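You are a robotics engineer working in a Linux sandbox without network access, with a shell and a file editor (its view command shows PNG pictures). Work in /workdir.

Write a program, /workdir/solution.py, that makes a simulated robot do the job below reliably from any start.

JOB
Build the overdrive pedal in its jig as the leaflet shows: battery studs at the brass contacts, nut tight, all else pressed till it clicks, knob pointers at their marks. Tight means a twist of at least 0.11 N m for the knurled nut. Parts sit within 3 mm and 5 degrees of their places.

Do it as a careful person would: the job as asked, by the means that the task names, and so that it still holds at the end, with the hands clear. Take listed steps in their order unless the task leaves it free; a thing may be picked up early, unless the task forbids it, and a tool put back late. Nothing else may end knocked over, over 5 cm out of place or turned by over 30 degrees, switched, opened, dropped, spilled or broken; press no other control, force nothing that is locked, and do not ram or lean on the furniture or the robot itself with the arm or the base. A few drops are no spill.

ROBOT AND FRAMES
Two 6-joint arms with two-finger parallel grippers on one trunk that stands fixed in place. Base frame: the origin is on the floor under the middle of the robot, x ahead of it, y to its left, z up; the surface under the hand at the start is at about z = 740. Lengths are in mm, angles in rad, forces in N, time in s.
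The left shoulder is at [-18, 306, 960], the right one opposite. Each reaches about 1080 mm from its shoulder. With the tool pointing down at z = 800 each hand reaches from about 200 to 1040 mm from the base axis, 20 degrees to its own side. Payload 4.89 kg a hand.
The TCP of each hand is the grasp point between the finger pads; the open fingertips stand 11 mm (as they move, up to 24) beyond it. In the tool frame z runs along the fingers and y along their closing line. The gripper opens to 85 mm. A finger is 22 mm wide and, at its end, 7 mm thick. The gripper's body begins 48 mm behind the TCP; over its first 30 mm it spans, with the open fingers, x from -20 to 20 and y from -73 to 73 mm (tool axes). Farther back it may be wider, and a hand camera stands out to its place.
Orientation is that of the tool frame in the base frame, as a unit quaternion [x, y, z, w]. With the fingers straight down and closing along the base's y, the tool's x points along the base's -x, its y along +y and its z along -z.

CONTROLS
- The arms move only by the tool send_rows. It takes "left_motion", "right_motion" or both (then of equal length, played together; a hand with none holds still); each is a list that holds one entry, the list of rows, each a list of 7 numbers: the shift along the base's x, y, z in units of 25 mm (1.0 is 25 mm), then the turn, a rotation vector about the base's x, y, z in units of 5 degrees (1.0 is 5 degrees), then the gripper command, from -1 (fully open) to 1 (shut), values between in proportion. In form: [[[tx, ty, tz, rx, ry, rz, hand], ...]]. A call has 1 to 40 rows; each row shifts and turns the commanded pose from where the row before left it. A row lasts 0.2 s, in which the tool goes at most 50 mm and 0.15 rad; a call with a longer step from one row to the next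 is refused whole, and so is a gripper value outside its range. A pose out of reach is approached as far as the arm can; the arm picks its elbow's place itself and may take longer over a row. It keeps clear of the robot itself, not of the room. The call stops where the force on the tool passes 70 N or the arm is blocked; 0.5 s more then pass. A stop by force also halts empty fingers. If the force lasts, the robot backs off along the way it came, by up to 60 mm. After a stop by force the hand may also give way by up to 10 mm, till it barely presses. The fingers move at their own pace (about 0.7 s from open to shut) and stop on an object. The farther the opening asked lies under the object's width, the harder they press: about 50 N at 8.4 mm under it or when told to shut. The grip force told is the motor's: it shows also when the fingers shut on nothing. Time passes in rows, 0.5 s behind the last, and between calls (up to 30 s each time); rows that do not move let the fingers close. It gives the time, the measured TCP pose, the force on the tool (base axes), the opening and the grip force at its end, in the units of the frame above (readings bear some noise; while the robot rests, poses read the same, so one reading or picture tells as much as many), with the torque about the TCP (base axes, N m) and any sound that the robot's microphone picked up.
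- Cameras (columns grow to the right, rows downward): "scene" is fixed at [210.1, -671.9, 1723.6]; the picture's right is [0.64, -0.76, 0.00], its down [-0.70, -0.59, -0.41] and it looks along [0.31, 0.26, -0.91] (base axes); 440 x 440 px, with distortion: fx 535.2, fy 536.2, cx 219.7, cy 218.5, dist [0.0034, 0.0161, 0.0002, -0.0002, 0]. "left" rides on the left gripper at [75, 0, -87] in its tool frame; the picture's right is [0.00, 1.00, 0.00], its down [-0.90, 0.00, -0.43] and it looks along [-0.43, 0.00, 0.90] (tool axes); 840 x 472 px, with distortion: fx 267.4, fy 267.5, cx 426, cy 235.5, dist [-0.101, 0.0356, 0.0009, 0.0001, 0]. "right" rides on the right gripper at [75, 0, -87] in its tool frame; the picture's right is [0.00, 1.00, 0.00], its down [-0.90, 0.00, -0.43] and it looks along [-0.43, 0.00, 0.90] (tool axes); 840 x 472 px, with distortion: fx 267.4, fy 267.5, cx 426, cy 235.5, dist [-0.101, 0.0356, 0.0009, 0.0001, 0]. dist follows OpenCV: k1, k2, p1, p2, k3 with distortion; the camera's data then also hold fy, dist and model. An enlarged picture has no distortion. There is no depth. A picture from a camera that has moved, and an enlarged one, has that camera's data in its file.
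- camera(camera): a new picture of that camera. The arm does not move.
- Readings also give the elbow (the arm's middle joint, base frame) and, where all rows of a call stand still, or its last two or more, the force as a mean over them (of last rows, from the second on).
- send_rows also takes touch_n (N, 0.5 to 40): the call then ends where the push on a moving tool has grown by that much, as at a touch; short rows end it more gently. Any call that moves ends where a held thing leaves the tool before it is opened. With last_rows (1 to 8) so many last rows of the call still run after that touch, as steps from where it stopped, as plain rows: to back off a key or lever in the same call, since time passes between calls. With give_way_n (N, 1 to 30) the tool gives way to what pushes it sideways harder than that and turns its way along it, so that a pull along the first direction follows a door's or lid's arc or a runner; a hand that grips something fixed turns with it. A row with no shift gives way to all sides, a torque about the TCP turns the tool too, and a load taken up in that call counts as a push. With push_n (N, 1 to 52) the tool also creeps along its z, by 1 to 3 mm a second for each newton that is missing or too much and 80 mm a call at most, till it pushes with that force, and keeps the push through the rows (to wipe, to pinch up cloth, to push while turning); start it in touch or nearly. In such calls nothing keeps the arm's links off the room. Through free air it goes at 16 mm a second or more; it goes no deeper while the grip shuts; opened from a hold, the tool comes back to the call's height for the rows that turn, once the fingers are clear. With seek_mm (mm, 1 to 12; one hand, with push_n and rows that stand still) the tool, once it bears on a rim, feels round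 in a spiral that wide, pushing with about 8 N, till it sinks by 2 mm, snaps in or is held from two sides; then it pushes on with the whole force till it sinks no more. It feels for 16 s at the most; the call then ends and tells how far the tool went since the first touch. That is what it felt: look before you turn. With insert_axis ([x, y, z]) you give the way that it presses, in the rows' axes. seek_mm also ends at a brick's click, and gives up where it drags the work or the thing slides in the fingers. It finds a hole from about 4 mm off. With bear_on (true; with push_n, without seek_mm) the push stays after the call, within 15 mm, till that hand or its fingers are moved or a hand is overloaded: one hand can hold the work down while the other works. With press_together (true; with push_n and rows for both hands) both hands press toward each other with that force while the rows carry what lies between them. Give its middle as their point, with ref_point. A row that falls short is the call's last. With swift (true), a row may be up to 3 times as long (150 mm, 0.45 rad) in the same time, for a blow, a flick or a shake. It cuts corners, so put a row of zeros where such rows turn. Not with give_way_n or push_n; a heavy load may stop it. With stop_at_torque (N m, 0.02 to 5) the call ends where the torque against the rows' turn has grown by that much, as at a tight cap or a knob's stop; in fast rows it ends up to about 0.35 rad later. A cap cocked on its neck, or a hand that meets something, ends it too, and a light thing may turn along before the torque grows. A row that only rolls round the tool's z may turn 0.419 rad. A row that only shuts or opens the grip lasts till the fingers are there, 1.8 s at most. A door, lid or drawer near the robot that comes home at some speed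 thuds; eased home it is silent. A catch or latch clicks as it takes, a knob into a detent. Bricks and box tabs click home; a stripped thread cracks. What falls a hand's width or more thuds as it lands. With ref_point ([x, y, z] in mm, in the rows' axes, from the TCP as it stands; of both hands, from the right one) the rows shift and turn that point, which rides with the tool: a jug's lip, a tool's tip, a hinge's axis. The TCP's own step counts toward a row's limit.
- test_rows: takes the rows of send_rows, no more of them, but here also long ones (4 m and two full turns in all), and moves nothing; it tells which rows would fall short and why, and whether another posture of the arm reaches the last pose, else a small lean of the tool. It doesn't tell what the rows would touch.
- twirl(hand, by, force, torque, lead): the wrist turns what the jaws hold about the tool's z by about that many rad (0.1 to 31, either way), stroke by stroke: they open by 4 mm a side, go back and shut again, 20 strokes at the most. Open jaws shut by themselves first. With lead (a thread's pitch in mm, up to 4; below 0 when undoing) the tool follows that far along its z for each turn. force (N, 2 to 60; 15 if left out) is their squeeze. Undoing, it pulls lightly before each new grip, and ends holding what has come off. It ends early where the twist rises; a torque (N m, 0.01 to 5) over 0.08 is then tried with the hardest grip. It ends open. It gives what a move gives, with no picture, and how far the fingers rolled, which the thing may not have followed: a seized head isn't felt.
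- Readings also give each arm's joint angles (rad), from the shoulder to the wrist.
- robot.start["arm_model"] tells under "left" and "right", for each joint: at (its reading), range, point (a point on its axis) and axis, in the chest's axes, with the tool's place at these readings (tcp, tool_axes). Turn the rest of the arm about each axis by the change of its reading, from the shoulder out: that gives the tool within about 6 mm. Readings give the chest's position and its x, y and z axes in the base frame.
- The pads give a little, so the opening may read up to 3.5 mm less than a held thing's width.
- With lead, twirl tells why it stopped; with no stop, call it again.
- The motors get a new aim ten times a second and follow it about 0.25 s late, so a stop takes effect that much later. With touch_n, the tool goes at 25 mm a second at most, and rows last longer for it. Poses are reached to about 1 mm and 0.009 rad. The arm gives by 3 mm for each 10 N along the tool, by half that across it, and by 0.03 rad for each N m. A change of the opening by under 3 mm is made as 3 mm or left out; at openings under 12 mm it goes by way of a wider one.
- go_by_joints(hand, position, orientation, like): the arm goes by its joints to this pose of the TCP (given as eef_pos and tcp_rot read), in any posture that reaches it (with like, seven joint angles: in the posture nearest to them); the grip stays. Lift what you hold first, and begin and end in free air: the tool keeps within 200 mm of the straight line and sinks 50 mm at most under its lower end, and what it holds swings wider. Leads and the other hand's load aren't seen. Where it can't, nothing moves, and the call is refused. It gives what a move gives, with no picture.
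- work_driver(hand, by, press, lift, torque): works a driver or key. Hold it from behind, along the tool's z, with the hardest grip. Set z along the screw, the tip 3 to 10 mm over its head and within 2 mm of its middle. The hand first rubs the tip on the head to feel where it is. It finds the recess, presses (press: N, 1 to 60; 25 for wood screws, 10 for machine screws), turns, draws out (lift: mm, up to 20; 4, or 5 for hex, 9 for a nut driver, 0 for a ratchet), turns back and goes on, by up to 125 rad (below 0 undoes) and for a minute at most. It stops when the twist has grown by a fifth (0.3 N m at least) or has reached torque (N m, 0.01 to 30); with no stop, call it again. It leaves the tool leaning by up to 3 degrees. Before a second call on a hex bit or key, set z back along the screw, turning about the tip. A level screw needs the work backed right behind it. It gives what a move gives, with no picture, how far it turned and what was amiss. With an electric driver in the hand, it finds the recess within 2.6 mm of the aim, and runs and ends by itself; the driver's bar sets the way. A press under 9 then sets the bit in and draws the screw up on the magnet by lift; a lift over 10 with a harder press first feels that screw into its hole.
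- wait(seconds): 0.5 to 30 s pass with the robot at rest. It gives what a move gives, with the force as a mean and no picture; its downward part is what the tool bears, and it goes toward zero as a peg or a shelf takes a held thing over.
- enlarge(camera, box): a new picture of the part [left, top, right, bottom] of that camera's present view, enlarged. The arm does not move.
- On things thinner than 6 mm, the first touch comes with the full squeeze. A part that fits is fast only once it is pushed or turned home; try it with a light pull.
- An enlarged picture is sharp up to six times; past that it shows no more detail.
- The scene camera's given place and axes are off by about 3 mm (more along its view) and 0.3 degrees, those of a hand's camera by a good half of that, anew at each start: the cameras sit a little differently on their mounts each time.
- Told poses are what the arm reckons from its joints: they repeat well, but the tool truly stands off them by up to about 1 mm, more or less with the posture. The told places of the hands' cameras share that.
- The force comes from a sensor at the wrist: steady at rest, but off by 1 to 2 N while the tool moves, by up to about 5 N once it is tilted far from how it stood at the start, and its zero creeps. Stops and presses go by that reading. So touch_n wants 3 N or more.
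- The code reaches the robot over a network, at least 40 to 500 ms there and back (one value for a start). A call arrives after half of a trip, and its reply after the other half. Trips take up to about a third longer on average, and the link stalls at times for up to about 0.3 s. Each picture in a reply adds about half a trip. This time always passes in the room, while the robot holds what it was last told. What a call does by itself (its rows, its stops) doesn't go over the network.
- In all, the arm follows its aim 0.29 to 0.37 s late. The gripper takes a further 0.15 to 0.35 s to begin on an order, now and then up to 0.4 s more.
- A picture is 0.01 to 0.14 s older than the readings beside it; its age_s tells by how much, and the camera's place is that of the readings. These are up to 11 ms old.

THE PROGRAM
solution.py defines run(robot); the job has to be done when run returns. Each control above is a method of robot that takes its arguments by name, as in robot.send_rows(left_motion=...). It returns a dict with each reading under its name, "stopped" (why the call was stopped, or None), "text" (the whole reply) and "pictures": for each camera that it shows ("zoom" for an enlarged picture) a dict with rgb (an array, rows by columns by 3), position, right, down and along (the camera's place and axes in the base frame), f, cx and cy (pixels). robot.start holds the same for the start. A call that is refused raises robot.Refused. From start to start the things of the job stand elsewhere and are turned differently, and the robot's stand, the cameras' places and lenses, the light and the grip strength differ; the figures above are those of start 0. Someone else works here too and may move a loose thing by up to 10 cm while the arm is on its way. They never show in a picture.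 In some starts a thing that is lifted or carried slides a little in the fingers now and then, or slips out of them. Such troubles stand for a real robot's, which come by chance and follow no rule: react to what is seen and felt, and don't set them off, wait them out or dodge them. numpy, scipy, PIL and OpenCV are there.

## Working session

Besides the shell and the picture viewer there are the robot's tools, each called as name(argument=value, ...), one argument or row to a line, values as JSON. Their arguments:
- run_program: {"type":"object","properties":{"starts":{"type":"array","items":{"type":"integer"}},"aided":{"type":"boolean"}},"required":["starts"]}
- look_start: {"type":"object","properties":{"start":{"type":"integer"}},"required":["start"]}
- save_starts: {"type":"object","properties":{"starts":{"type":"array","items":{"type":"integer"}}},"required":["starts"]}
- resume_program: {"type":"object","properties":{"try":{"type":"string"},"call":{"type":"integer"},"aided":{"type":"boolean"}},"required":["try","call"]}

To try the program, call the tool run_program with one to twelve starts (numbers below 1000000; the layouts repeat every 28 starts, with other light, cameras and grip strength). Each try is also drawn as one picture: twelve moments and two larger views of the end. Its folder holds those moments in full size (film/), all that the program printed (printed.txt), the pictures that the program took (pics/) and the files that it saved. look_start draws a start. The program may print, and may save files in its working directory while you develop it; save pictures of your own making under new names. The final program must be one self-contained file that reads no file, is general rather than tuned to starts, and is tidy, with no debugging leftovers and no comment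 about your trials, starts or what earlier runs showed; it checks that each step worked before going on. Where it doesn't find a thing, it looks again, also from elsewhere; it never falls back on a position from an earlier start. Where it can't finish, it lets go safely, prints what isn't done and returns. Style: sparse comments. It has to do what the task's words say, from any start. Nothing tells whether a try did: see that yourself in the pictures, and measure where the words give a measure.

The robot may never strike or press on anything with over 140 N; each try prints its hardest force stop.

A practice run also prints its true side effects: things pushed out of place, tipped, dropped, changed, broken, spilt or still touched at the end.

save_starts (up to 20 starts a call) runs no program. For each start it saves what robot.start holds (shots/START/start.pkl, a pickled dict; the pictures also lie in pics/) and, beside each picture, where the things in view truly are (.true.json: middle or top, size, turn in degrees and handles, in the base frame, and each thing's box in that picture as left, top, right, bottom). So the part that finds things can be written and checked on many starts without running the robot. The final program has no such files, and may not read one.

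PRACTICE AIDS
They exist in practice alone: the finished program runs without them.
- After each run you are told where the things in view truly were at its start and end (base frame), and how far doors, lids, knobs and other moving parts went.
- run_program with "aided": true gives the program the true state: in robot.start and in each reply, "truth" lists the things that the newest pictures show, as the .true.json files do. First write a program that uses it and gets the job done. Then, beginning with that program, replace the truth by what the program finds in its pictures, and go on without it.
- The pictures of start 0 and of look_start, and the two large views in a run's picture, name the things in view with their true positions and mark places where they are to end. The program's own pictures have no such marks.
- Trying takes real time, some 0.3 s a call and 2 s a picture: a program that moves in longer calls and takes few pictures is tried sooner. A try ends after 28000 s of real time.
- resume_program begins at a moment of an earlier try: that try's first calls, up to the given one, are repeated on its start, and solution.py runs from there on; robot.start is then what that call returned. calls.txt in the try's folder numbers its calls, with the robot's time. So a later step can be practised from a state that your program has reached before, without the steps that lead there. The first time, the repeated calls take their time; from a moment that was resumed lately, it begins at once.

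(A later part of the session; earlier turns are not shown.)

```bash
cd /workdir; cat src/c_fit.py src/c_match.py src/c_parts.py
```

```text
# ---------------------------------------------------------------- fitting shapes to pictures

def camera_pose(picture):
    axes = np.transpose([picture['right'], picture['down'], picture['along']])
    return pose(picture['position'], Rotation.from_matrix(axes).as_matrix())


def sample(image, uv):
    """Bilinear values of an image at pixel positions (..., 2)."""
    grid = np.asarray(uv, np.float32)
    values = cv2.remap(image, grid if grid.ndim == 3 else grid[None], None, cv2.INTER_LINEAR)
    return values if grid.ndim == 3 else values[0]


class View:
    """An undistorted picture with the poses of its camera and hand."""

    def __init__(self, picture, camera, tool, width):
        self.rgb, self.f = picture['rgb'], picture['f']
        self.middle = np.array([picture['cx'], picture['cy']]) - 0.5
        self.camera, self.tool, self.gripper = camera, tool, gripper_shape(width)
        self.levels, self.dim = {}, None

    @property
    def eye(self):
        return self.camera[:3, 3]

    def project(self, points):
        local = (points - self.eye) @ self.camera[:3, :3]
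        depth = np.maximum(local[..., 2], 1.0)
        return local[..., :2] / depth[..., None] * self.f + self.middle, depth

    def rays(self, uv):
        return np.concatenate([(uv - self.middle) / self.f, np.ones_like(uv[..., :1])], -1) @ self.camera[:3, :3].T

    def shows(self, points, others=()):
        uv, _ = self.project(points)
        seen = np.all((uv > 3) & (uv < np.array(self.rgb.shape[1::-1]) - 4), axis=1)
        points = points + 0.012 * (self.eye - points)
        for shape, T in [(self.gripper, self.tool), *others]:
            back = inv(T)
            seen &= ~shape.hides(apply(back, points), apply(back, self.eye), 0.5)
        return seen

    def dimmed(self):
        """The view with all that is brighter than its surroundings levelled, which brings dark things out."""
        if self.dim is None:
            shrink = min(0.4 * (self.eye[2] - TABLE) / self.f, 1)
            around = cv2.medianBlur(cv2.resize(self.rgb, None, fx=shrink, fy=shrink, interpolation=cv2.INTER_AREA), 17)
            self.dim = copy.copy(self)
            self.dim.rgb = np.minimum(self.rgb, cv2.convertScaleAbs(cv2.resize(around, self.rgb.shape[1::-1]), alpha=1.15))
            self.dim.levels = {}
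        return self.dim

    def gradients(self, level):
        """Colour structure tensor at half the size for each level, in units of the picture's grain."""
        if level not in self.levels:
            image = np.log(self.rgb.astype(np.float32) + 30)
            for _ in range(level):
                image = cv2.pyrDown(image)
            image = cv2.GaussianBlur(image, (0, 0), 1.0 if level == 0 else 0.6)
            gx, gy = cv2.Sobel(image, -1, 1, 0) / 8, cv2.Sobel(image, -1, 0, 1) / 8
            tensor = cv2.merge([cv2.transform(g, np.ones((1, 3))) for g in (gx * gx, gx * gy, gy * gy)])
            grain = np.sqrt(np.median(tensor[::3, ::3, 0] + tensor[::3, ::3, 2]))
            self.levels[level] = tensor / (2 * grain + 0.008) ** 2
        return self.levels[level]

    def edge_strength(self, uv, normals, level):
        """From 0 to 1: how clearly an edge with the given normal runs through each pixel position."""
        J = sample(self.gradients(level), uv / 2 ** level)
        nx, ny = normals[:, None, 0], normals[:, None, 1]
        across = np.maximum(J[..., 0] * nx * nx + 2 * J[..., 1] * nx * ny + J[..., 2] * ny * ny, 0)
        along = np.maximum(J[..., 0] + J[..., 2] - across, 0)
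        strength = np.maximum(np.sqrt(across) - 1.5 * np.sqrt(along), 0)
        return strength / (strength + 1.5)


def whole_view(picture, tool, width):
    f, cx, cy = picture['f'], picture['cx'] - 0.5, picture['cy'] - 0.5
    lens, plain = (np.array([[f, 0, cx], [0, fy, cy], [0, 0, 1]]) for fy in (picture.get('fy', f), f))
    rgb = cv2.undistort(picture['rgb'], lens, np.array(picture.get('dist', np.zeros(4))), None, plain)
    return View(dict(picture, rgb=rgb), camera_pose(picture), tool, width)


class Trace:
    """The edges of a shape that one view can see."""

    def __init__(self, view, shape, T, others=(), thin=1):
        eye = apply(inv(T), view.eye)
        points, tangents = (a[::thin] for a in shape.edges(eye))
        steep = np.abs(tangents @ unit(eye - points.mean(0))) > 0.94
        seen = ~steep & ~shape.hides(points, eye) & view.shows(apply(T, points), others)
        self.view, self.points, self.tangents = view, points[seen], tangents[seen]

    def lay(self, T):
        self.world = apply(T, self.points)
        self.uv, depth = self.view.project(self.world)
        self.scale = self.view.f / depth
        along = self.view.project(self.world + self.tangents @ T[:3, :3].T * 0.1)[0] - self.uv
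        self.normals = along[:, ::-1] * (1, -1) / (np.linalg.norm(along, axis=1, keepdims=True) + 1e-9)

    def search(self, T, reach):
        """For each point the offset (mm) to the best edge within reach, and that edge's strength."""
        self.lay(T)
        steps = np.linspace(-reach, reach, 17)
        level = int(np.clip(np.round(np.log2(reach / 8 * self.scale.mean())), 0, 3))
        strength = self.view.edge_strength(
            self.uv[:, None] + self.normals[:, None] * (steps * self.scale[:, None])[..., None], self.normals, level)
        left, mid, right = strength[:, :-2], strength[:, 1:-1], strength[:, 2:]
        peaks = mid * ((mid >= left) & (mid > right))
        best = np.arange(len(mid)), np.argmax(peaks * np.exp(-1.5 * (steps[1:-1] / reach) ** 2), axis=1)
        between = 0.5 * (left[best] - right[best]) / np.minimum(left[best] - 2 * mid[best] + right[best], -1e-6)
        return steps[best[1] + 1] + np.clip(between, -0.5, 0.5) * reach / 8, peaks[best]

    def pull(self):
        """How far each point moves along its normal, in mm, for a shift of the point in space."""
        local = (self.uv - self.view.middle) / self.view.f
        return np.column_stack([self.normals, -(self.normals * local).sum(1)]) @ self.view.camera[:3, :3].T


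def trust(offset, strength, reach):
    return strength ** 2 / (1 + (offset / (0.35 * reach)) ** 2) ** 2


def fit(shape, T, views, reaches, others=(), prior=None, thin=1):
    """Moves a shape onto its edges in the views. prior: a pose, and spreads of shift and turn in the given axes."""
    centre = shape.points.mean(0)
    anchor, spread, axes = prior or (T, (20, 20, 20, 0.4, 0.4, 0.4), np.eye(3))
    frame = np.kron(np.eye(2), axes)
    stiffness = frame @ np.diag(1 / np.square(spread)) @ frame.T
    for reach in reaches:
        traces = [t for t in (Trace(v, shape, T, others, thin) for v in views) if len(t.points) > 3]
        for _ in range(3):
            pivot = apply(T, centre)
            H = stiffness.copy()
            g = stiffness @ np.r_[apply(anchor, centre) - pivot, rotvec(anchor @ inv(T))]
            for trace in traces:
                offset, strength = trace.search(T, reach)
                pull = trace.pull()
                J = np.hstack([pull, np.cross(trace.world - pivot, pull)])
                weighted = J.T * trust(offset, strength, reach * 1.5) * thin / (0.5 * reach) ** 2
                H += weighted @ J
                g += weighted @ offset
            step = np.linalg.solve(H, g) * 1.2
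            T = shifted(turn(step[3:], pivot) @ T, step[:3])
    return T


def support(shape, T, views, others=(), within=0.3):
    """The mean strength of the edges that lie where the shape has them, and how many points were tried."""
    found = [np.zeros(0)]
    for trace in (Trace(v, shape, T, others) for v in views):
        if len(trace.points):
            offset, strength = trace.search(T, 3 * within)
            found.append(strength * np.exp(-0.5 * (offset / within) ** 2))
    found = np.concatenate(found)
    return float(found.sum() / max(len(found), 10)), len(found)


def adjust_mount(shape, T, views, mount):
    """Fits the camera's seat on the hand together with the pose of a shape on the mat, seen from several sides."""
    change = np.zeros(6)
    stiffness = np.diag(1 / np.square([20, 20, 0.5, 0.003, 0.003, 0.3, 1.7, 1.7, 4, 0.003, 0.003, 0.003]))
    for reach in (5, 5, 5, 4, 4, 3, 3, 2, 2, 2, 1.2, 1.2, 1.2, 0.8, 0.8):
        astray = np.r_[0, 0, T[2, 3] - TABLE - MAT_THICK, -rotvec(swing(T[:3, 2], Z)), change]
        H, g = stiffness.copy(), -stiffness @ astray
        for view in views:
            trace = Trace(view, shape, T)
            if len(trace.points) > 3:
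                offset, strength = trace.search(T, reach)
                pull, R = trace.pull(), view.camera[:3, :3]
                J = np.hstack([pull, np.cross(trace.world - T[:3, 3], pull),
                               -pull @ R, -np.cross(trace.world - view.eye, pull) @ R])
                weighted = J.T * trust(offset, strength, reach * 1.5) / max(reach, 1.5) ** 2
                H += weighted @ J
                g += weighted @ offset
        step = np.linalg.solve(H, g)
        T = shifted(turn(step[3:6], T[:3, 3]) @ T, step[:3])
        change += step[6:]
        seat = mount @ pose(change[:3], rot(change[3:]))
        for view in views:
            view.camera = view.tool @ seat
    return T, seat


# ---------------------------------------------------------------- searching for a shape's pose

CLUTTER = 0.22


def edge_maps(view, centre, cell, half):
    """Edge strengths above clutter for eight directions, on a grid of cells about the image of a point."""
    middle, depth = view.project(centre)
    pitch = cell * view.f / depth
    steps = np.arange(-half, half + 1) * pitch
    uv = middle + np.stack(np.meshgrid(steps, steps), -1)
    level = int(np.clip(np.log2(pitch), 0, 3))
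    seen = view.shows((view.eye + view.rays(uv) * depth).reshape(-1, 3)).reshape(uv.shape[:2])
    maps = []
    for a in np.arange(8) * np.pi / 8:
        strength = view.edge_strength(uv, np.array([[np.cos(a), np.sin(a)]]), level).astype(np.float32)
        spread = (strength + cv2.dilate(strength, np.ones((3, 3)))) / 2
        maps.append((spread - 0.5 * cv2.blur(spread, (9, 9)) - 0.7 * CLUTTER) * seen)
    return np.array(maps, np.float32), middle, pitch


def scan(shape, rotations, views, spot, reach, cell):
    """For each rotation the best score and pose of a shape that rests on the bench near a spot."""
    body = shape.points - shape.centre
    depths = np.array([-(body @ R[2]).min() for R in rotations])
    centre = np.array([*spot[:2], TABLE + MAT_THICK / 2 + depths.mean()])
    across = np.arange(-reach, reach + 0.01, cell)
    heights = np.arange(TABLE + depths.min() - cell, TABLE + MAT_THICK + depths.max() + 2 * cell, cell) - centre[2]
    shifts = np.stack(np.meshgrid(across, across, heights), -1).reshape(-1, 3)
    margin = int(np.linalg.norm(shifts, axis=1).max() / cell * 1.3) + 1
    half = margin + int(np.linalg.norm(body, axis=1).max() / cell * 1.5) + 2
    thin = max(1, int(1.5 * cell / shape.step))
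    scores = np.zeros((len(rotations), len(shifts)), np.float32)
    for view in views:
        maps, middle, pitch = edge_maps(view, centre, cell, half)
        du, dv = np.round((view.project(centre + shifts)[0] - middle) / pitch).astype(int).clip(-margin, margin).T
        windows = np.lib.stride_tricks.sliding_window_view(maps, (np.ptp(dv) + 1, np.ptp(du) + 1), (1, 2))
        for score, R in zip(scores, rotations):
            eye = shape.centre + (view.eye - centre) @ R
            points, tangents = (a[::thin] for a in shape.edges(eye))
            seen = ~shape.hides(points, eye)
            world = centre + (points[seen] - shape.centre) @ R.T
            uv = view.project(world)[0]
            along = view.project(world + tangents[seen] @ R.T * 0.1)[0] - uv
            bins = np.round(np.arctan2(along[:, 0], -along[:, 1]) * 8 / np.pi).astype(int) % 8
            u, v = np.round((uv - middle) / pitch).astype(int).clip(margin - half, half - margin).T + half
            lengths = np.minimum(np.linalg.norm(along, axis=1) / (0.1 * pitch / cell), 1).astype(np.float32)
            score += np.tensordot(lengths, windows[bins, v + dv.min(), u + du.min()], 1)[dv - dv.min(), du - du.min()]
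    lowest = centre[2] + shifts[:, 2] - depths[:, None]
    scores[(lowest < TABLE - cell) | (lowest > TABLE + MAT_THICK + 2 * cell)] = -np.inf
    return [(float(score.max()), pose(centre + shifts[score.argmax()] - R @ shape.centre, R))
            for score, R in zip(scores, rotations)]


def evidence(shape, T, views, within, others=()):
    """The length of the edges that are where the shape has them, less a charge for each that is not."""
    mean, count = support(shape, T, views, others, within)
    return (mean - CLUTTER) * count * shape.step


def eased_evidence(shape, T, views, others):
    """The evidence if the shape may shift a little for each view, as the cameras' places are not quite true."""
    play = T, (0.6, 0.6, 0.3, 0.001, 0.001, 0.001), np.eye(3)
    return sum(evidence(shape, fit(shape, T, [view], (1.2, 0.8), others, play), [view], 0.3, others) for view in views)


def attitudes(ups, step):
    """Rotations that put one of the given directions of a shape upward, at all headings."""
    return [rot(Z * yaw) @ swing(up, Z) for up in ups for yaw in np.arange(0, 2 * np.pi - 1e-3, step)]


def around(up, *tilts):
    """A direction and rings of directions tilted from it."""
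    R = swing(Z, up)
    return [up] + [R @ rot(level(a) * tilt * DEG) @ Z for tilt in tilts for a in np.arange(8) * np.pi / 4]


# ---------------------------------------------------------------- the loose parts

class Part:
    """A loose part: its looks, how it is handled, its seat on the plate, and where it is now.

    colour is its colour beside a mat of grey 70; ups are the directions of it that may point up; twins are turns
    that leave it looking nearly the same. A pinch is (closing line, width, middle, half sides) of two opposite
    faces; a round part's may have any heading. tip is the fingertips' height on it. Above its seat it may meet a rim
    at lead_in, and should go freely down to catch. press is a point to press on, with the opening for that.
    """

    def __init__(self, name, shape, seat, colour, ups, twins, pinches, tip, lead_in, catch, press=None, body=None):
        self.name, self.shape, self.seat, self.colour = name, shape, pose(seat), np.array(colour, float)
        self.pinches, self.tip, self.lead_in, self.catch, self.press = pinches, tip, lead_in, catch, press
        self.body, self.round, self.dark = body or shape, not len(shape.boxes), max(colour) < 60
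        self.radius = np.linalg.norm(shape.points - shape.centre, axis=1).max()
        self.cell = float(np.clip(self.radius / 13, 1, 3))
        self.attitudes = attitudes(ups, min(15 * DEG, 3 * self.cell / self.radius))
        self.twins = [np.eye(4)] + [turn(v * DEG, self.body.centre) for v in twins]
        self.pose, self.doubt, self.guesses, self.misses = None, 0.0, [], []
        self.fast = self.fitted = False

    @property
    def centre(self):
        return apply(self.pose, self.shape.centre)

    def rest(self, T):
        """Which of its directions points up once it lies flat, from a pose near that."""
        up = T[2, :3]
        rests = [Z, -Z] + ([unit(up * (1, 1, 0))] if self.round else [X, -X, Y, -Y])
        return max(rests, key=lambda rest: rest @ up)

    def seats(self, grasp):
        """Its poses on the plate that all count as seated."""
        if self.name in ('nut', 'cap'):
            return [self.seat @ turn(Z * (a - heading(grasp.tool[:3, 1]))) for a in np.arange(4) * np.pi / 2]
        return [self.seat @ turn(Z * a) for a in ((0, np.pi) if self.name == 'chip' else (0,))]

    def likeness(self, colours):
        """From 0 to 1: how like its own the given logarithmic colours are."""
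        own = np.log((self.colour + 12) / 82)
        tint = own - own.mean()
        apart = colours - own
        brighter = apart.mean(-1, keepdims=True)
        spread = 0.25 * np.linalg.norm(tint) + 0.16
        return np.exp(-0.5 * (((apart - brighter) ** 2).sum(-1) / spread ** 2 + (brighter[..., 0] / 0.45) ** 2))


def kit():
    """The parts in the order of the leaflet."""
    meridian = [rot(X * a * DEG) @ Z for a in range(0, 181, 15)]
    rolls = [Z * a for a in range(15, 360, 15)]
    flips = [level(a * DEG) * 180 for a in np.arange(0, 180, 7.5)]
    return [
        Part('board', board_shape(), (0, 0, 12), (25, 75, 40), around(Z, 12), [],
             [(X, 18, (*SWITCH, 10), (0, 9, 8))], tip=9, lead_in=6.5, catch=1, press=((0, -1, 2.1), 27)),
        Part('chip', chip_shape(), (0, 1.3, 16.5), (42, 39, 37), around(Z, 20) + around(Y, 25) + [-Z, X],
             [X * 90, X * 180, X * 270],
             [(X, 20, Z * 4.5, (0, 4.4, 4.5)), (Y, 9, Z * 4.5, (10, 0, 4.5)), (Z, 9, Z * 4.5, (10, 4.4, 0))],
             tip=3.5, lead_in=3, catch=2.6),
        Part('battery', battery_shape(), (-1, -43.8, 4.5), (100, 45, 145), around(Z, 17) + [Y, -Y],
             [Z * 180, Y * 180, X * 180],
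             [(X, 46, (1, 0, 8.2), (0, 12, 8.2)), (Y, 25.7, Z * 8.2, (21, 0, 8.2)), (Z, 16.4, Z * 8.2, (21, 12, 0))],
             tip=11.5, lead_in=11, catch=0),
        Part('cover', cover_shape(), (0, 0, 4.5), (25, 110, 110), around(Z, 13), [Z * 180],
             [(X, 56, Z * 14, (0, 45, 14))], tip=15, lead_in=51, catch=2.2, press=((0, 2.6, 28), 0)),
        Part('nut', nut_shape(), (*SWITCH, 33.4), (110, 75, 20), meridian[:7], [X * 180],
             [(X, 25, Z * 4.5, Z * 4.5)], tip=2.5, lead_in=22, catch=9),
        Part('cap', cap_shape(), (*SWITCH, 46.5), (135, 135, 135), meridian, [X * 180],
             [(X, 21, Z * 5.5, Z * 5.5)], tip=2.5, lead_in=9, catch=2.7, press=(Z * 12, 0)),
        *(Part(f'{name} knob', knob_shape(), (*SHAFTS[name], 34), colour, meridian, rolls + flips,
               [(X, 16.3, Z * 7.5, Z * 7.5)], tip=5, lead_in=13, catch=2.7, press=(Z * 16, 0), body=knob_body())
          for name, colour in (('red', (165, 25, 30)), ('blue', (35, 75, 155)), ('yellow', (195, 160, 25))))]
```

```bash
cd /workdir; cat src/c_plan.py src/d_arm.py src/e_bench.py
```

```text
# ---------------------------------------------------------------- pictures laid flat on the bench

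class Sheet:
    """A level grid of points, on which pictures are laid flat."""

    def __init__(self, frame, xs, ys, cell):
        self.frame, self.corner, self.cell = frame, np.array([xs[0], ys[0]]), cell
        x, y = np.meshgrid(np.arange(*xs, cell), np.arange(*ys, cell))
        self.points = apply(frame, np.stack([x, y, 0 * x], -1))

    def blur(self, image, mm):
        return cv2.GaussianBlur(np.asarray(image, np.float32), (0, 0), mm / self.cell)

    def lay(self, view, image):
        """An image that goes with a view, laid on the grid."""
        pitch = self.cell * view.f / np.linalg.norm(self.frame[:3, 3] - view.eye)
        return sample(cv2.GaussianBlur(np.float32(image), (0, 0), max(0.4 * pitch, 0.5)), view.project(self.points)[0])

    def seen(self, view):
        uv, _ = view.project(self.points)
        seen = np.all((uv > 8) & (uv < np.array(view.rgb.shape[1::-1]) - 9), axis=-1)
        seen[seen] = view.shows(self.points[seen])
        return seen

    def covered(self, points, eye):
        """The cells that a convex thing hides from an eye."""
        points, eye = apply(inv(self.frame), points), apply(inv(self.frame), eye)
        ground = eye + (points - eye) * eye[2] / np.maximum(eye[2] - points[:, 2:], 0.2 * eye[2])
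        hull = cv2.convexHull(np.round((ground[:, :2] - self.corner) / self.cell).astype(np.int32))
        return cv2.fillConvexPoly(np.zeros(self.points.shape[:2], np.uint8), hull, 1) > 0

    def find(self, views, weights, template, radius, yaws):
        """The pose at which a template of signs best fits the contrast in a mix of the colours."""
        contrast = np.zeros(self.points.shape[:2], np.float32)
        for view in views:
            mix, seen = self.lay(view, np.log(view.rgb + 12.0) @ weights), self.seen(view)
            contrast += np.tanh(4 * (mix - self.blur(mix * seen, 40) / (self.blur(seen, 40) + 1e-3))) * seen
        steps = np.arange(-(radius // self.cell), radius // self.cell + 1) * self.cell
        found = []
        for yaw in yaws:
            kernel = template(*np.moveaxis(np.stack(np.meshgrid(steps, steps), -1) @ rot(Z * yaw)[:2, :2], -1, 0))
            score = cv2.filter2D(contrast, -1, np.float32(kernel / np.abs(kernel).sum()), borderType=cv2.BORDER_CONSTANT)
            best = np.unravel_index(score.argmax(), score.shape)
            found.append((score[best], pose(self.points[best], self.frame[:3, :3] @ rot(Z * yaw))))
        return max(found, key=lambda f: f[0])[1]


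def mat_template(x, y):
    mat = np.maximum(np.abs(x) - MAT_X[1], np.abs(y - np.mean(MAT_Y)) - np.ptp(MAT_Y) / 2)
    plate = np.maximum(np.abs(x) - 30, np.abs(y) - 65)
    return np.sign(mat) * (np.abs(mat) < 25) - 2 * np.sign(plate) * (np.abs(plate) < 15)


def leaflet_template(x, y):
    return np.sign(np.maximum(np.abs(x) - LEAFLET[0], -y)) * (np.abs(y) < 16) * (np.abs(x) < LEAFLET[0] + 25)


def find_mat(views):
    """The jig's rough pose, its far end away from the robot."""
    sheet = Sheet(pose(Z * (TABLE + MAT_THICK)), (50, 1400), (-1100, 1100), 5.0)
    T = sheet.find(views, (2, 0, -1), mat_template, 390, np.arange(0, 360, 3) * DEG)
    if T[:2, 1] @ T[:2, 3] < 0:
        T = T @ turn(Z * np.pi, Y * np.mean(MAT_Y))
    return T


def find_leaflet(views, jig):
    sheet = Sheet(shifted(jig, -Z * MAT_THICK), (-480, 480), (MAT_Y[1] + 4, 330), 3.0)
    T = sheet.find(views, (1, 0, -1), leaflet_template, 240, np.arange(-36, 37, 1.5) * DEG) @ pose(Y * LEAFLET[1])
    shape = leaflet_shape()
    T = max((T @ pose(X * x) for x in range(-150, 151, 5)), key=lambda U: support(shape, U, views, within=3.5)[0])
    return fit(shape, T, views, (12, 8, 5, 3), prior=(T, (15, 15, 0.5, 0.002, 0.002, 0.05), np.eye(3)))


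def best_views(views, point):
    """Of the views from each viewpoint, the one that has a point nearest to its middle."""
    chosen = {}
    for view in views:
        uv = view.project(point)[0]
        margin, key = np.minimum(uv, np.array(view.rgb.shape[1::-1]) - uv).min(), tuple(np.round(view.eye))
        if margin > chosen.get(key, (5,))[0]:
            chosen[key] = margin, view
    return [view for _, view in chosen.values()]


def sharp_edges(view, jig, letters):
    """Structure tensor of a picture's sharp edges; the mat's outline is played down, its lettering weighs as given."""
    scale = view.f / np.linalg.norm(view.eye - jig[:3, 3])
    image = cv2.GaussianBlur(np.log(view.rgb + np.float32(20)), (0, 0), 0.9)
    gx, gy = (cv2.Sobel(image, -1, *d) * scale / 8 for d in ((1, 0), (0, 1)))
    tensor = cv2.merge([g.sum(-1) for g in (gx * gx, gx * gy, gy * gy)])
    energy = tensor[..., :1] + tensor[..., 2:]
    outline, lettering = ([np.int32(view.project(apply(jig, s.points))[0])] for s in (mat_outline(), LETTERING))
    share = cv2.fillPoly(np.ones(energy.shape[:2], np.float32), lettering, letters)
    share = cv2.polylines(share, outline, True, 0.08, int(6 * scale))
    return tensor * share[..., None] * energy / (energy ** 2 + 0.12 ** 4)


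class Overview:
    """Where on the bench sharp-cornered things of a part's colour lie, with what is known already blanked out."""

    def __init__(self, views, jig):
        self.sheet = sheet = Sheet(shifted(jig, Z * 4), (-480, 480), (-260, 260), 2.5)
        x, y, _ = np.moveaxis(apply(inv(jig), sheet.points), -1, 0)
        off_mat = np.hypot(x - x.clip(*MAT_X), y - y.clip(*MAT_Y))
        self.layers, self.chance = [], 0.4 + 0.6 * np.exp(-(off_mat / 60) ** 2)
        for view in views:
            colours, free = sheet.lay(view, np.log(view.rgb + 12.0)), sheet.seen(view)
            if (free & (off_mat == 0)).sum() < 300:
                continue
            colours -= np.median(colours[free & (off_mat == 0)], axis=0)
            wooden = ((colours[..., 0] - colours[..., 2] > 0.2) & free).sum(1) >= 0.4 * free.sum(1)
            free &= (ndimage.binary_erosion(wooden, iterations=3) & (y[:, 0] > -240))[:, None] | (y > MAT_Y[0] - 20)
            ray = view.eye - sheet.points
            weight = free * (ray[..., 2] / np.linalg.norm(ray, axis=-1)) ** 4
            tensors = [sheet.lay(view, sharp_edges(v, jig, letters)) for v, letters in ((view, 0.08), (view.dimmed(), 0.6))]
            self.layers.append((view.eye, colours, tensors, weight, free))

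    def blank(self, points):
        for eye, *_, free in self.layers:
            free &= ~ndimage.binary_dilation(self.sheet.covered(points, eye))

    def spots(self, part, count):
        sheet, size = self.sheet, 0.4 * part.radius
        total, weights = 0.0, 1e-3
        for _, colours, tensors, weight, free in self.layers:
            xx, xy, yy = np.moveaxis(sheet.blur(tensors[part.dark] * free[..., None], 1.5 * size), -1, 0)
            corners = np.sqrt(np.maximum((xx + yy) / 2 - np.hypot((xx - yy) / 2, xy), 0))
            like = part.likeness(colours) * free
            about = sheet.blur(like, 4 * size) / (sheet.blur(free, 4 * size) + 1e-3)
            total = total + weight * free * corners * np.maximum(sheet.blur(like, size) - 0.5 * about, 0)
            weights = weights + weight * (0.2 + 0.8 * free)
        score = self.chance * total / weights
        for _ in range(count):
            best = np.unravel_index(score.argmax(), score.shape)
            yield score[best], sheet.points[best]
            score[np.linalg.norm(sheet.points - sheet.points[best], axis=-1) < 1.5 * part.radius] = -1


# ---------------------------------------------------------------- arms

GIVE = 0.15  # mm for each newton across the tool, twice that along it
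FOLDED = 2.78  # the elbow angle at which the forearm meets the shoulder


class Kinematics:
    """Forward and inverse kinematics of one arm, in the posture family that it starts in."""

    def __init__(self, model, chest):
        real = [i for i, a in enumerate(model['axis']) if np.linalg.norm(a) > 0.5]
        self.points = apply(chest, np.array(model['point'])[real])
        self.axes = np.array([unit(chest[:3, :3] @ model['axis'][i]) for i in real])
        self.zero = np.array(model['at'])[real]
        self.limits = np.array(model['range'])[real]
        self.limits[2, 1] = min(self.limits[2, 1], FOLDED)
        self.tool = chest @ pose(model['tcp'], Rotation.from_matrix(np.transpose(model['tool_axes'])).as_matrix())
        p, a = self.points, self.axes
        self.base, self.handed = p[0], np.sign(a[5] @ self.tool[:3, 2])
        self.wrist = p[5] + a[5] * ((p[4] - p[5]) @ a[5])
        self.offset = (self.wrist - p[0]) @ a[1]
        self.ahead = np.cross(a[1], Z) * np.sign(np.cross(a[1], Z) @ (self.wrist - p[0]))

    def balls(self, T):
        """Balls (x, y, z, radius) along the forearm and wrist."""
        p, n = self.points, self.axes[1]
        line = [p[2] + n * ((p[3] - p[2]) @ n), p[3], p[4], self.wrist, p[5]]
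        moved = np.eye(4)
        for i, q in enumerate(self.inverse(T)[:5] - self.zero[:5]):
            moved = moved @ turn(self.axes[i] * q, p[i])
            for k in {2: (0, 1), 3: (2, 3), 4: (4,)}.get(i, ()):
                line[k] = apply(moved, line[k])
        along = [(a + (b - a) * s, 60) for a, b in zip(line[:3], line[1:4]) for s in (0.4, 0.7, 1)]
        return np.array([(*point, radius) for point, radius in along + [((line[3] + line[4]) / 2, 45)]])

    def inverse(self, T):
        p, a, n = self.points, self.axes, self.axes[1]
        G = T @ inv(self.tool)
        to_wrist = (apply(G, self.wrist) - p[0]) * (1, 1, 0)
        radial = to_wrist @ to_wrist - self.offset ** 2
        if radial < 100 ** 2:
            return None
        q = np.zeros(6)
        q[0] = angle_about(a[0], self.ahead * np.sqrt(radial) + n * self.offset, to_wrist)
        G = turn(-a[0] * q[0], p[0]) @ G
        roll_axis = G[:3, :3] @ a[5]
        if abs(roll_axis @ n) > 0.95:
            return None
        pitch = angle_about(n, np.cross(n, a[5]), np.cross(n, roll_axis))
        rest = rot(-n * pitch) @ G[:3, :3]
        q[4] = angle_about(a[4], a[5], rest @ a[5])
        q[5] = angle_about(a[5], n, rot(-a[4] * q[4]) @ rest @ n)
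        goal = apply(G, self.wrist) + rot(n * pitch) @ (p[3] - self.wrist) - p[1]
        upper, fore, goal = (v - n * (v @ n) for v in (p[2] - p[1], p[3] - p[2], goal))
        bend = (goal @ goal - upper @ upper - fore @ fore) / (2 * np.linalg.norm(upper) * np.linalg.norm(fore))
        if abs(bend) > 1:
            return None
        bent = angle_about(n, upper, fore)
        elbow = np.sign(bent) * np.arccos(bend) - bent
        shoulder = angle_about(n, upper + rot(n * elbow) @ fore, goal)
        q[1:4] = np.array([shoulder, elbow, pitch - shoulder - elbow]) * np.sign(a[1:4] @ n)
        middle = self.limits.mean(axis=1)
        return wrap(q + self.zero - middle) + middle

    def reaches(self, T, slack=1.0):
        q = self.inverse(T)
        margin = np.array([0.1, 0.1, 0.03, 0.1, 0.1, 0.06]) * slack
        return (q is not None and q[2] > 0.2 * slack + 0.1
                and bool(np.all((q > self.limits[:, 0] + margin) & (q < self.limits[:, 1] - margin))))

    def path(self, start, goal, step):
        """Poses along a straight line; the roll goes the way round that the wrist allows."""
        q0, q1 = self.inverse(start), self.inverse(goal)
        lean = rotvec(swing(start[:3, 2], goal[:3, 2]))
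        roll = angle_about(goal[:3, 2], rot(lean) @ start[:3, 0], goal[:3, 0])
        if q0 is not None and q1 is not None:
            wanted = (q1[5] - q0[5]) * self.handed
            roll = wanted + wrap(roll - wanted)
        shift = goal[:3, 3] - start[:3, 3]
        count = int(np.ceil(max(np.linalg.norm(shift) / step, np.hypot(np.linalg.norm(lean), roll) / 0.13, 1)))
        return [pose(start[:3, 3] + shift * s, rot(lean * s) @ start[:3, :3] @ rot(Z * roll * s))
                for s in np.arange(1, count + 1) / count]


class Arm:
    """One arm with its gripper and camera. aim is the commanded pose, tool the measured one."""

    def __init__(self, robot, side, readings):
        self.robot, self.side, self.readings = robot, side, readings
        start = robot.start
        chest = pose(start['chest position'], np.transpose(start['chest axes']))
        self.kin = Kinematics(start['arm_model'][side], chest)
        self.aim = self.tool
        self.grip = -1.0
        self.lens = start['pictures'][side]
        self.told_mount = inv(self.kin.tool) @ camera_pose(self.lens)
        self.mount = self.told_mount
        self.calibrated = False
        self.snaps = self.pops = 0

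    @property
    def tool(self):
        R = Rotation.from_quat(self.readings[self.side + '_tcp_rot']).as_matrix()
        return pose(self.readings[self.side + '_eef_pos'], R)

    @property
    def width(self):
        return self.readings[self.side + '_grip_width']

    @property
    def force(self):
        return np.array(self.readings[self.side + '_wrist_force'])

    @property
    def twist(self):
        """The torque against a clockwise roll."""
        return -float(self.tool[:3, 2] @ self.readings[self.side + '_moment'])

    @property
    def wrist(self):
        """The last joint's angle, growing with a clockwise roll."""
        return self.readings[self.side + '_joint angles'][-1] * self.kin.handed

    def call(self, control, **arguments):
        try:
            reply = getattr(self.robot, control)(**arguments)
        except self.robot.Refused as refusal:
            raise Trouble(f'{control} was refused: {refusal}')
        self.readings.update(reply)
        sounds = ' '.join(line for line in reply['text'].splitlines() if line.startswith('heard'))
        self.snaps += sounds.count('snap') + sounds.count('click')
        self.pops += sounds.count('pop')
        return reply

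    def send(self, poses, **options):
        """Plays a list of poses, each a row; gives the reply of the last call."""
        for first in range(0, len(poses), 40):
            rows = []
            for T in poses[first:first + 40]:
                spin = rotvec(T[:3, :3] @ self.aim[:3, :3].T)
                rows.append([*map(float, (T - self.aim)[:3, 3] / 25), *map(float, spin / (5 * DEG)), self.grip])
                self.aim = T
            reply = self.call('send_rows', **{self.side + '_motion': [rows]}, **options)
            if not self.settle(reply['stopped'] or 'push_n' in options):
                break
        return reply

    def settle(self, afresh):
        """Draws the reckoned aim to what is measured, less the arm's give; tells whether the two agreed."""
        tool, force = self.tool, self.force
        if np.linalg.norm(force) > 3 and (afresh or np.linalg.norm(force) > 8):
            tool = shifted(tool, -GIVE * (force + tool[:3, 2] * (force @ tool[:3, 2])))
        shift, spin = (tool - self.aim)[:3, 3], rotvec(tool @ inv(self.aim))
        agreed = not afresh and np.linalg.norm(shift) < 4 and np.linalg.norm(spin) < 0.05
        share = 0.6 if agreed else 1.0
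        self.aim = pose(self.aim[:3, 3] + share * shift, rot(share * spin) @ self.aim[:3, :3])
        return agreed

    def route(self, goals, step):
        poses = []
        for goal in goals:
            poses += self.kin.path(poses[-1] if poses else self.aim, goal, step)
        return poses

    def move(self, *goals, step=40.0, **options):
        return self.send(self.route(goals, step), **options)

    def trim(self, goal, within=0.45):
        """Repeats a short move till the hand stands where it should."""
        for _ in range(3):
            if np.linalg.norm((self.tool - goal)[:3, 3]) > within:
                self.move(goal)

    def push(self, force, rows=4):
        """Pushes down. Bending under the load, the arm would drag its hand outward; that is made up for."""
        outward = unit((self.tool[:3, 3] - self.kin.base) * (1, 1, 0))
        sideways = self.force * (1, 1, 0) - 0.25 * outward * (force - self.force[2])
        return self.send([shifted(self.aim, GIVE * sideways * min(k / 2, 1)) for k in range(1, rows + 1)], push_n=force)

    def roll(self, by, step=0.4, **options):
        count = int(np.ceil(abs(by) / step - 1e-6)) or 1
        return self.send([self.aim @ turn(Z * by * (i + 1) / count) for i in range(count)], **options)

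    def set_width(self, width):
        self.grip = float(np.clip(1 - width / 42.5, -1, 1))
        return self.send([self.aim])

    def view(self, point, radius):
        """An enlarged picture of what lies within radius of a point."""
        x, y, depth = apply(inv(self.tool @ self.mount), point)
        lens = self.lens
        r2 = (x * x + y * y) / depth ** 2
        scale = lens['f'] * (1 + lens['dist'][0] * r2 + lens['dist'][1] * r2 * r2) / depth
        half = np.clip(radius * scale * np.sqrt(1 + r2), 36, 230)
        rows, columns = lens['rgb'].shape[:2]
        u = np.clip(lens['cx'] + x * scale, half, columns - half)
        v = np.clip(lens['cy'] + y * scale, half, rows - half)
        box = [int(u - half), int(v - half), int(u + half), int(v + half)]
        picture = self.call('enlarge', camera=self.side, box=box)['pictures']['zoom']
        tool = camera_pose(picture) @ inv(self.told_mount)
        return View(picture, tool @ self.mount, tool, self.width)

    def whole_view(self):
        picture = self.call('camera', camera=self.side)['pictures'][self.side]
        return whole_view(picture, camera_pose(picture) @ inv(self.told_mount), self.width)

    def eye_at(self, eye, yaw, lean):
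        """The tool pose that puts the camera at a point."""
        R = hand_axes(yaw, lean)
        return pose(eye - R @ self.mount[:3, 3], R)


# ---------------------------------------------------------------- the bench and moving over it

CROSSING = 70.0  # above the mat, clear of the finished pedal


class Bench:
    """What is known of the table and the things on it, and safe moves among them."""

    def __init__(self, robot):
        readings = dict(robot.start)
        self.arms = [Arm(robot, side, readings) for side in ('right', 'left')]
        self.arm = None
        self.jig = self.plate = self.leaflet = None
        self.mat, self.built = mat_shape(), plate_shape()
        self.parts = kit()
        self.load = None

    def loose(self, without=None):
        return [part for part in self.parts if part is not without and part.pose is not None and not part.fitted]

    def gaps(self, points, without=None):
        """How far each point is from everything on the table, one part left out."""
        if self.jig is None:
            return points[:, 2] - TABLE - LEAFLET[2]
        local = apply(inv(self.jig), points)
        gaps = [local[:, 2] + MAT_THICK, self.mat.distance(local), self.built.distance(apply(inv(self.plate), points))]
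        if self.leaflet is None:
            beside, before, up = -1e3, MAT_Y[1] - local[:, 1], local[:, 2] + MAT_THICK
        else:
            x, y, up = apply(inv(self.leaflet), points).T
            beside, before = np.abs(x) - LEAFLET[0], np.abs(y) - LEAFLET[1]
        slope = unit((LEAFLET[2], LEAFLET[1]))
        gaps.append(np.maximum(np.maximum(beside, up - LEAFLET[2]), before * slope[0] + up * slope[1]) - 4)
        gaps += [part.shape.distance(apply(inv(part.pose), points)) - part.doubt for part in self.loose(without)]
        return np.min(gaps, axis=0)

    def clearance(self, arm, T, width):
        """The least gap around the arm, its hand and what it carries."""
        if not arm.kin.reaches(T, 0.5):
            return -np.inf
        hand, links = hand_balls(width), arm.kin.balls(T)
        points = np.vstack([hand[:, :3], finger_points(width)[::3]] + ([] if self.load is None else [self.load]))
        gaps = self.gaps(np.vstack([links[:, :3], apply(T, points)]))
        gaps[:len(links) + len(hand)] -= np.r_[links[:, 3], hand[:, 3]]
        return gaps.min()

    def lowest(self, T, width):
        return apply(T, finger_points(width) if self.load is None else self.load)[:, 2].min()

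    def way(self, goal, width):
        """The first clear way to a pose, as its corners: up, across (perhaps by the mat's front) and down."""
        arm = self.arm
        start, floor = arm.aim, TABLE + MAT_THICK + CROSSING
        for more, detour in itertools.product((0, 40, 100, 200, 300), ([], [start, goal], [goal])):
            ends = [shifted(T, Z * (more + max(floor - self.lowest(T, width), 0))) for T in (start, goal)]
            if detour and self.jig is not None:
                front = (*apply(self.jig, (0, MAT_Y[0], 0))[:2], max(T[2, 3] for T in ends))
                ends[1:1] = [pose(front, T[:3, :3]) for T in detour]
            corners = [start, *ends, goal]
            needs = [min(10, self.clearance(arm, T, width) - 1) for T in (start, goal)]
            needs[1:1] = [10] * (len(ends) - 1)
            if all(self.clearance(arm, T, width) >= need
                   for a, b, need in zip(corners, corners[1:], needs) for T in arm.kin.path(a, b, 30.0)):
                return corners
        raise Trouble('no clear way was found')

    def travel(self, goal, width=None):
        """Goes to a pose, halting at each corner of the way and feeling its way where there is little room."""
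        arm = self.arm
        span = max(arm.width, width or 0)
        corners = self.way(goal, span)
        for before, T in zip(corners, corners[1:]):
            if before is corners[1] and width is not None:
                arm.grip = float(np.clip(1 - width / 42.5, -1, 1))
            if before is corners[1] or np.abs(T - before).max() > 1e-3:
                tight = min(self.clearance(arm, U, arm.width) for U in (before, T)) < 10
                reply = arm.move(T, step=5, touch_n=10) if tight else arm.send(arm.route([T], 45) + [T])
                if reply['stopped'] or np.linalg.norm((arm.tool - T)[:3, 3]) > 6:
                    raise Trouble(f'a move ended early: {reply["stopped"]}')

    def use(self, arm):
        """Makes one arm the working one, with the other folded out of its way."""
        if arm is self.arm:
            return
        self.arm = next(a for a in self.arms if a is not arm)
        outward = np.sign(self.arm.kin.base[1]) * 50 * DEG
        self.travel(pose(self.arm.kin.base + 420 * level(outward) + Z * 190, hand_axes(outward / 2)))
        self.arm = arm

    def stand(self, arm, eyes, yaws, leans):
        """The first pose that is within reach and clear, with the camera at one of the given points."""
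        for lean, eye, yaw in itertools.product(leans, eyes, yaws):
            T = arm.eye_at(eye, yaw, lean * DEG)
            if arm.kin.reaches(T) and self.clearance(arm, T, 85) > 15:
                return T
        return None
```

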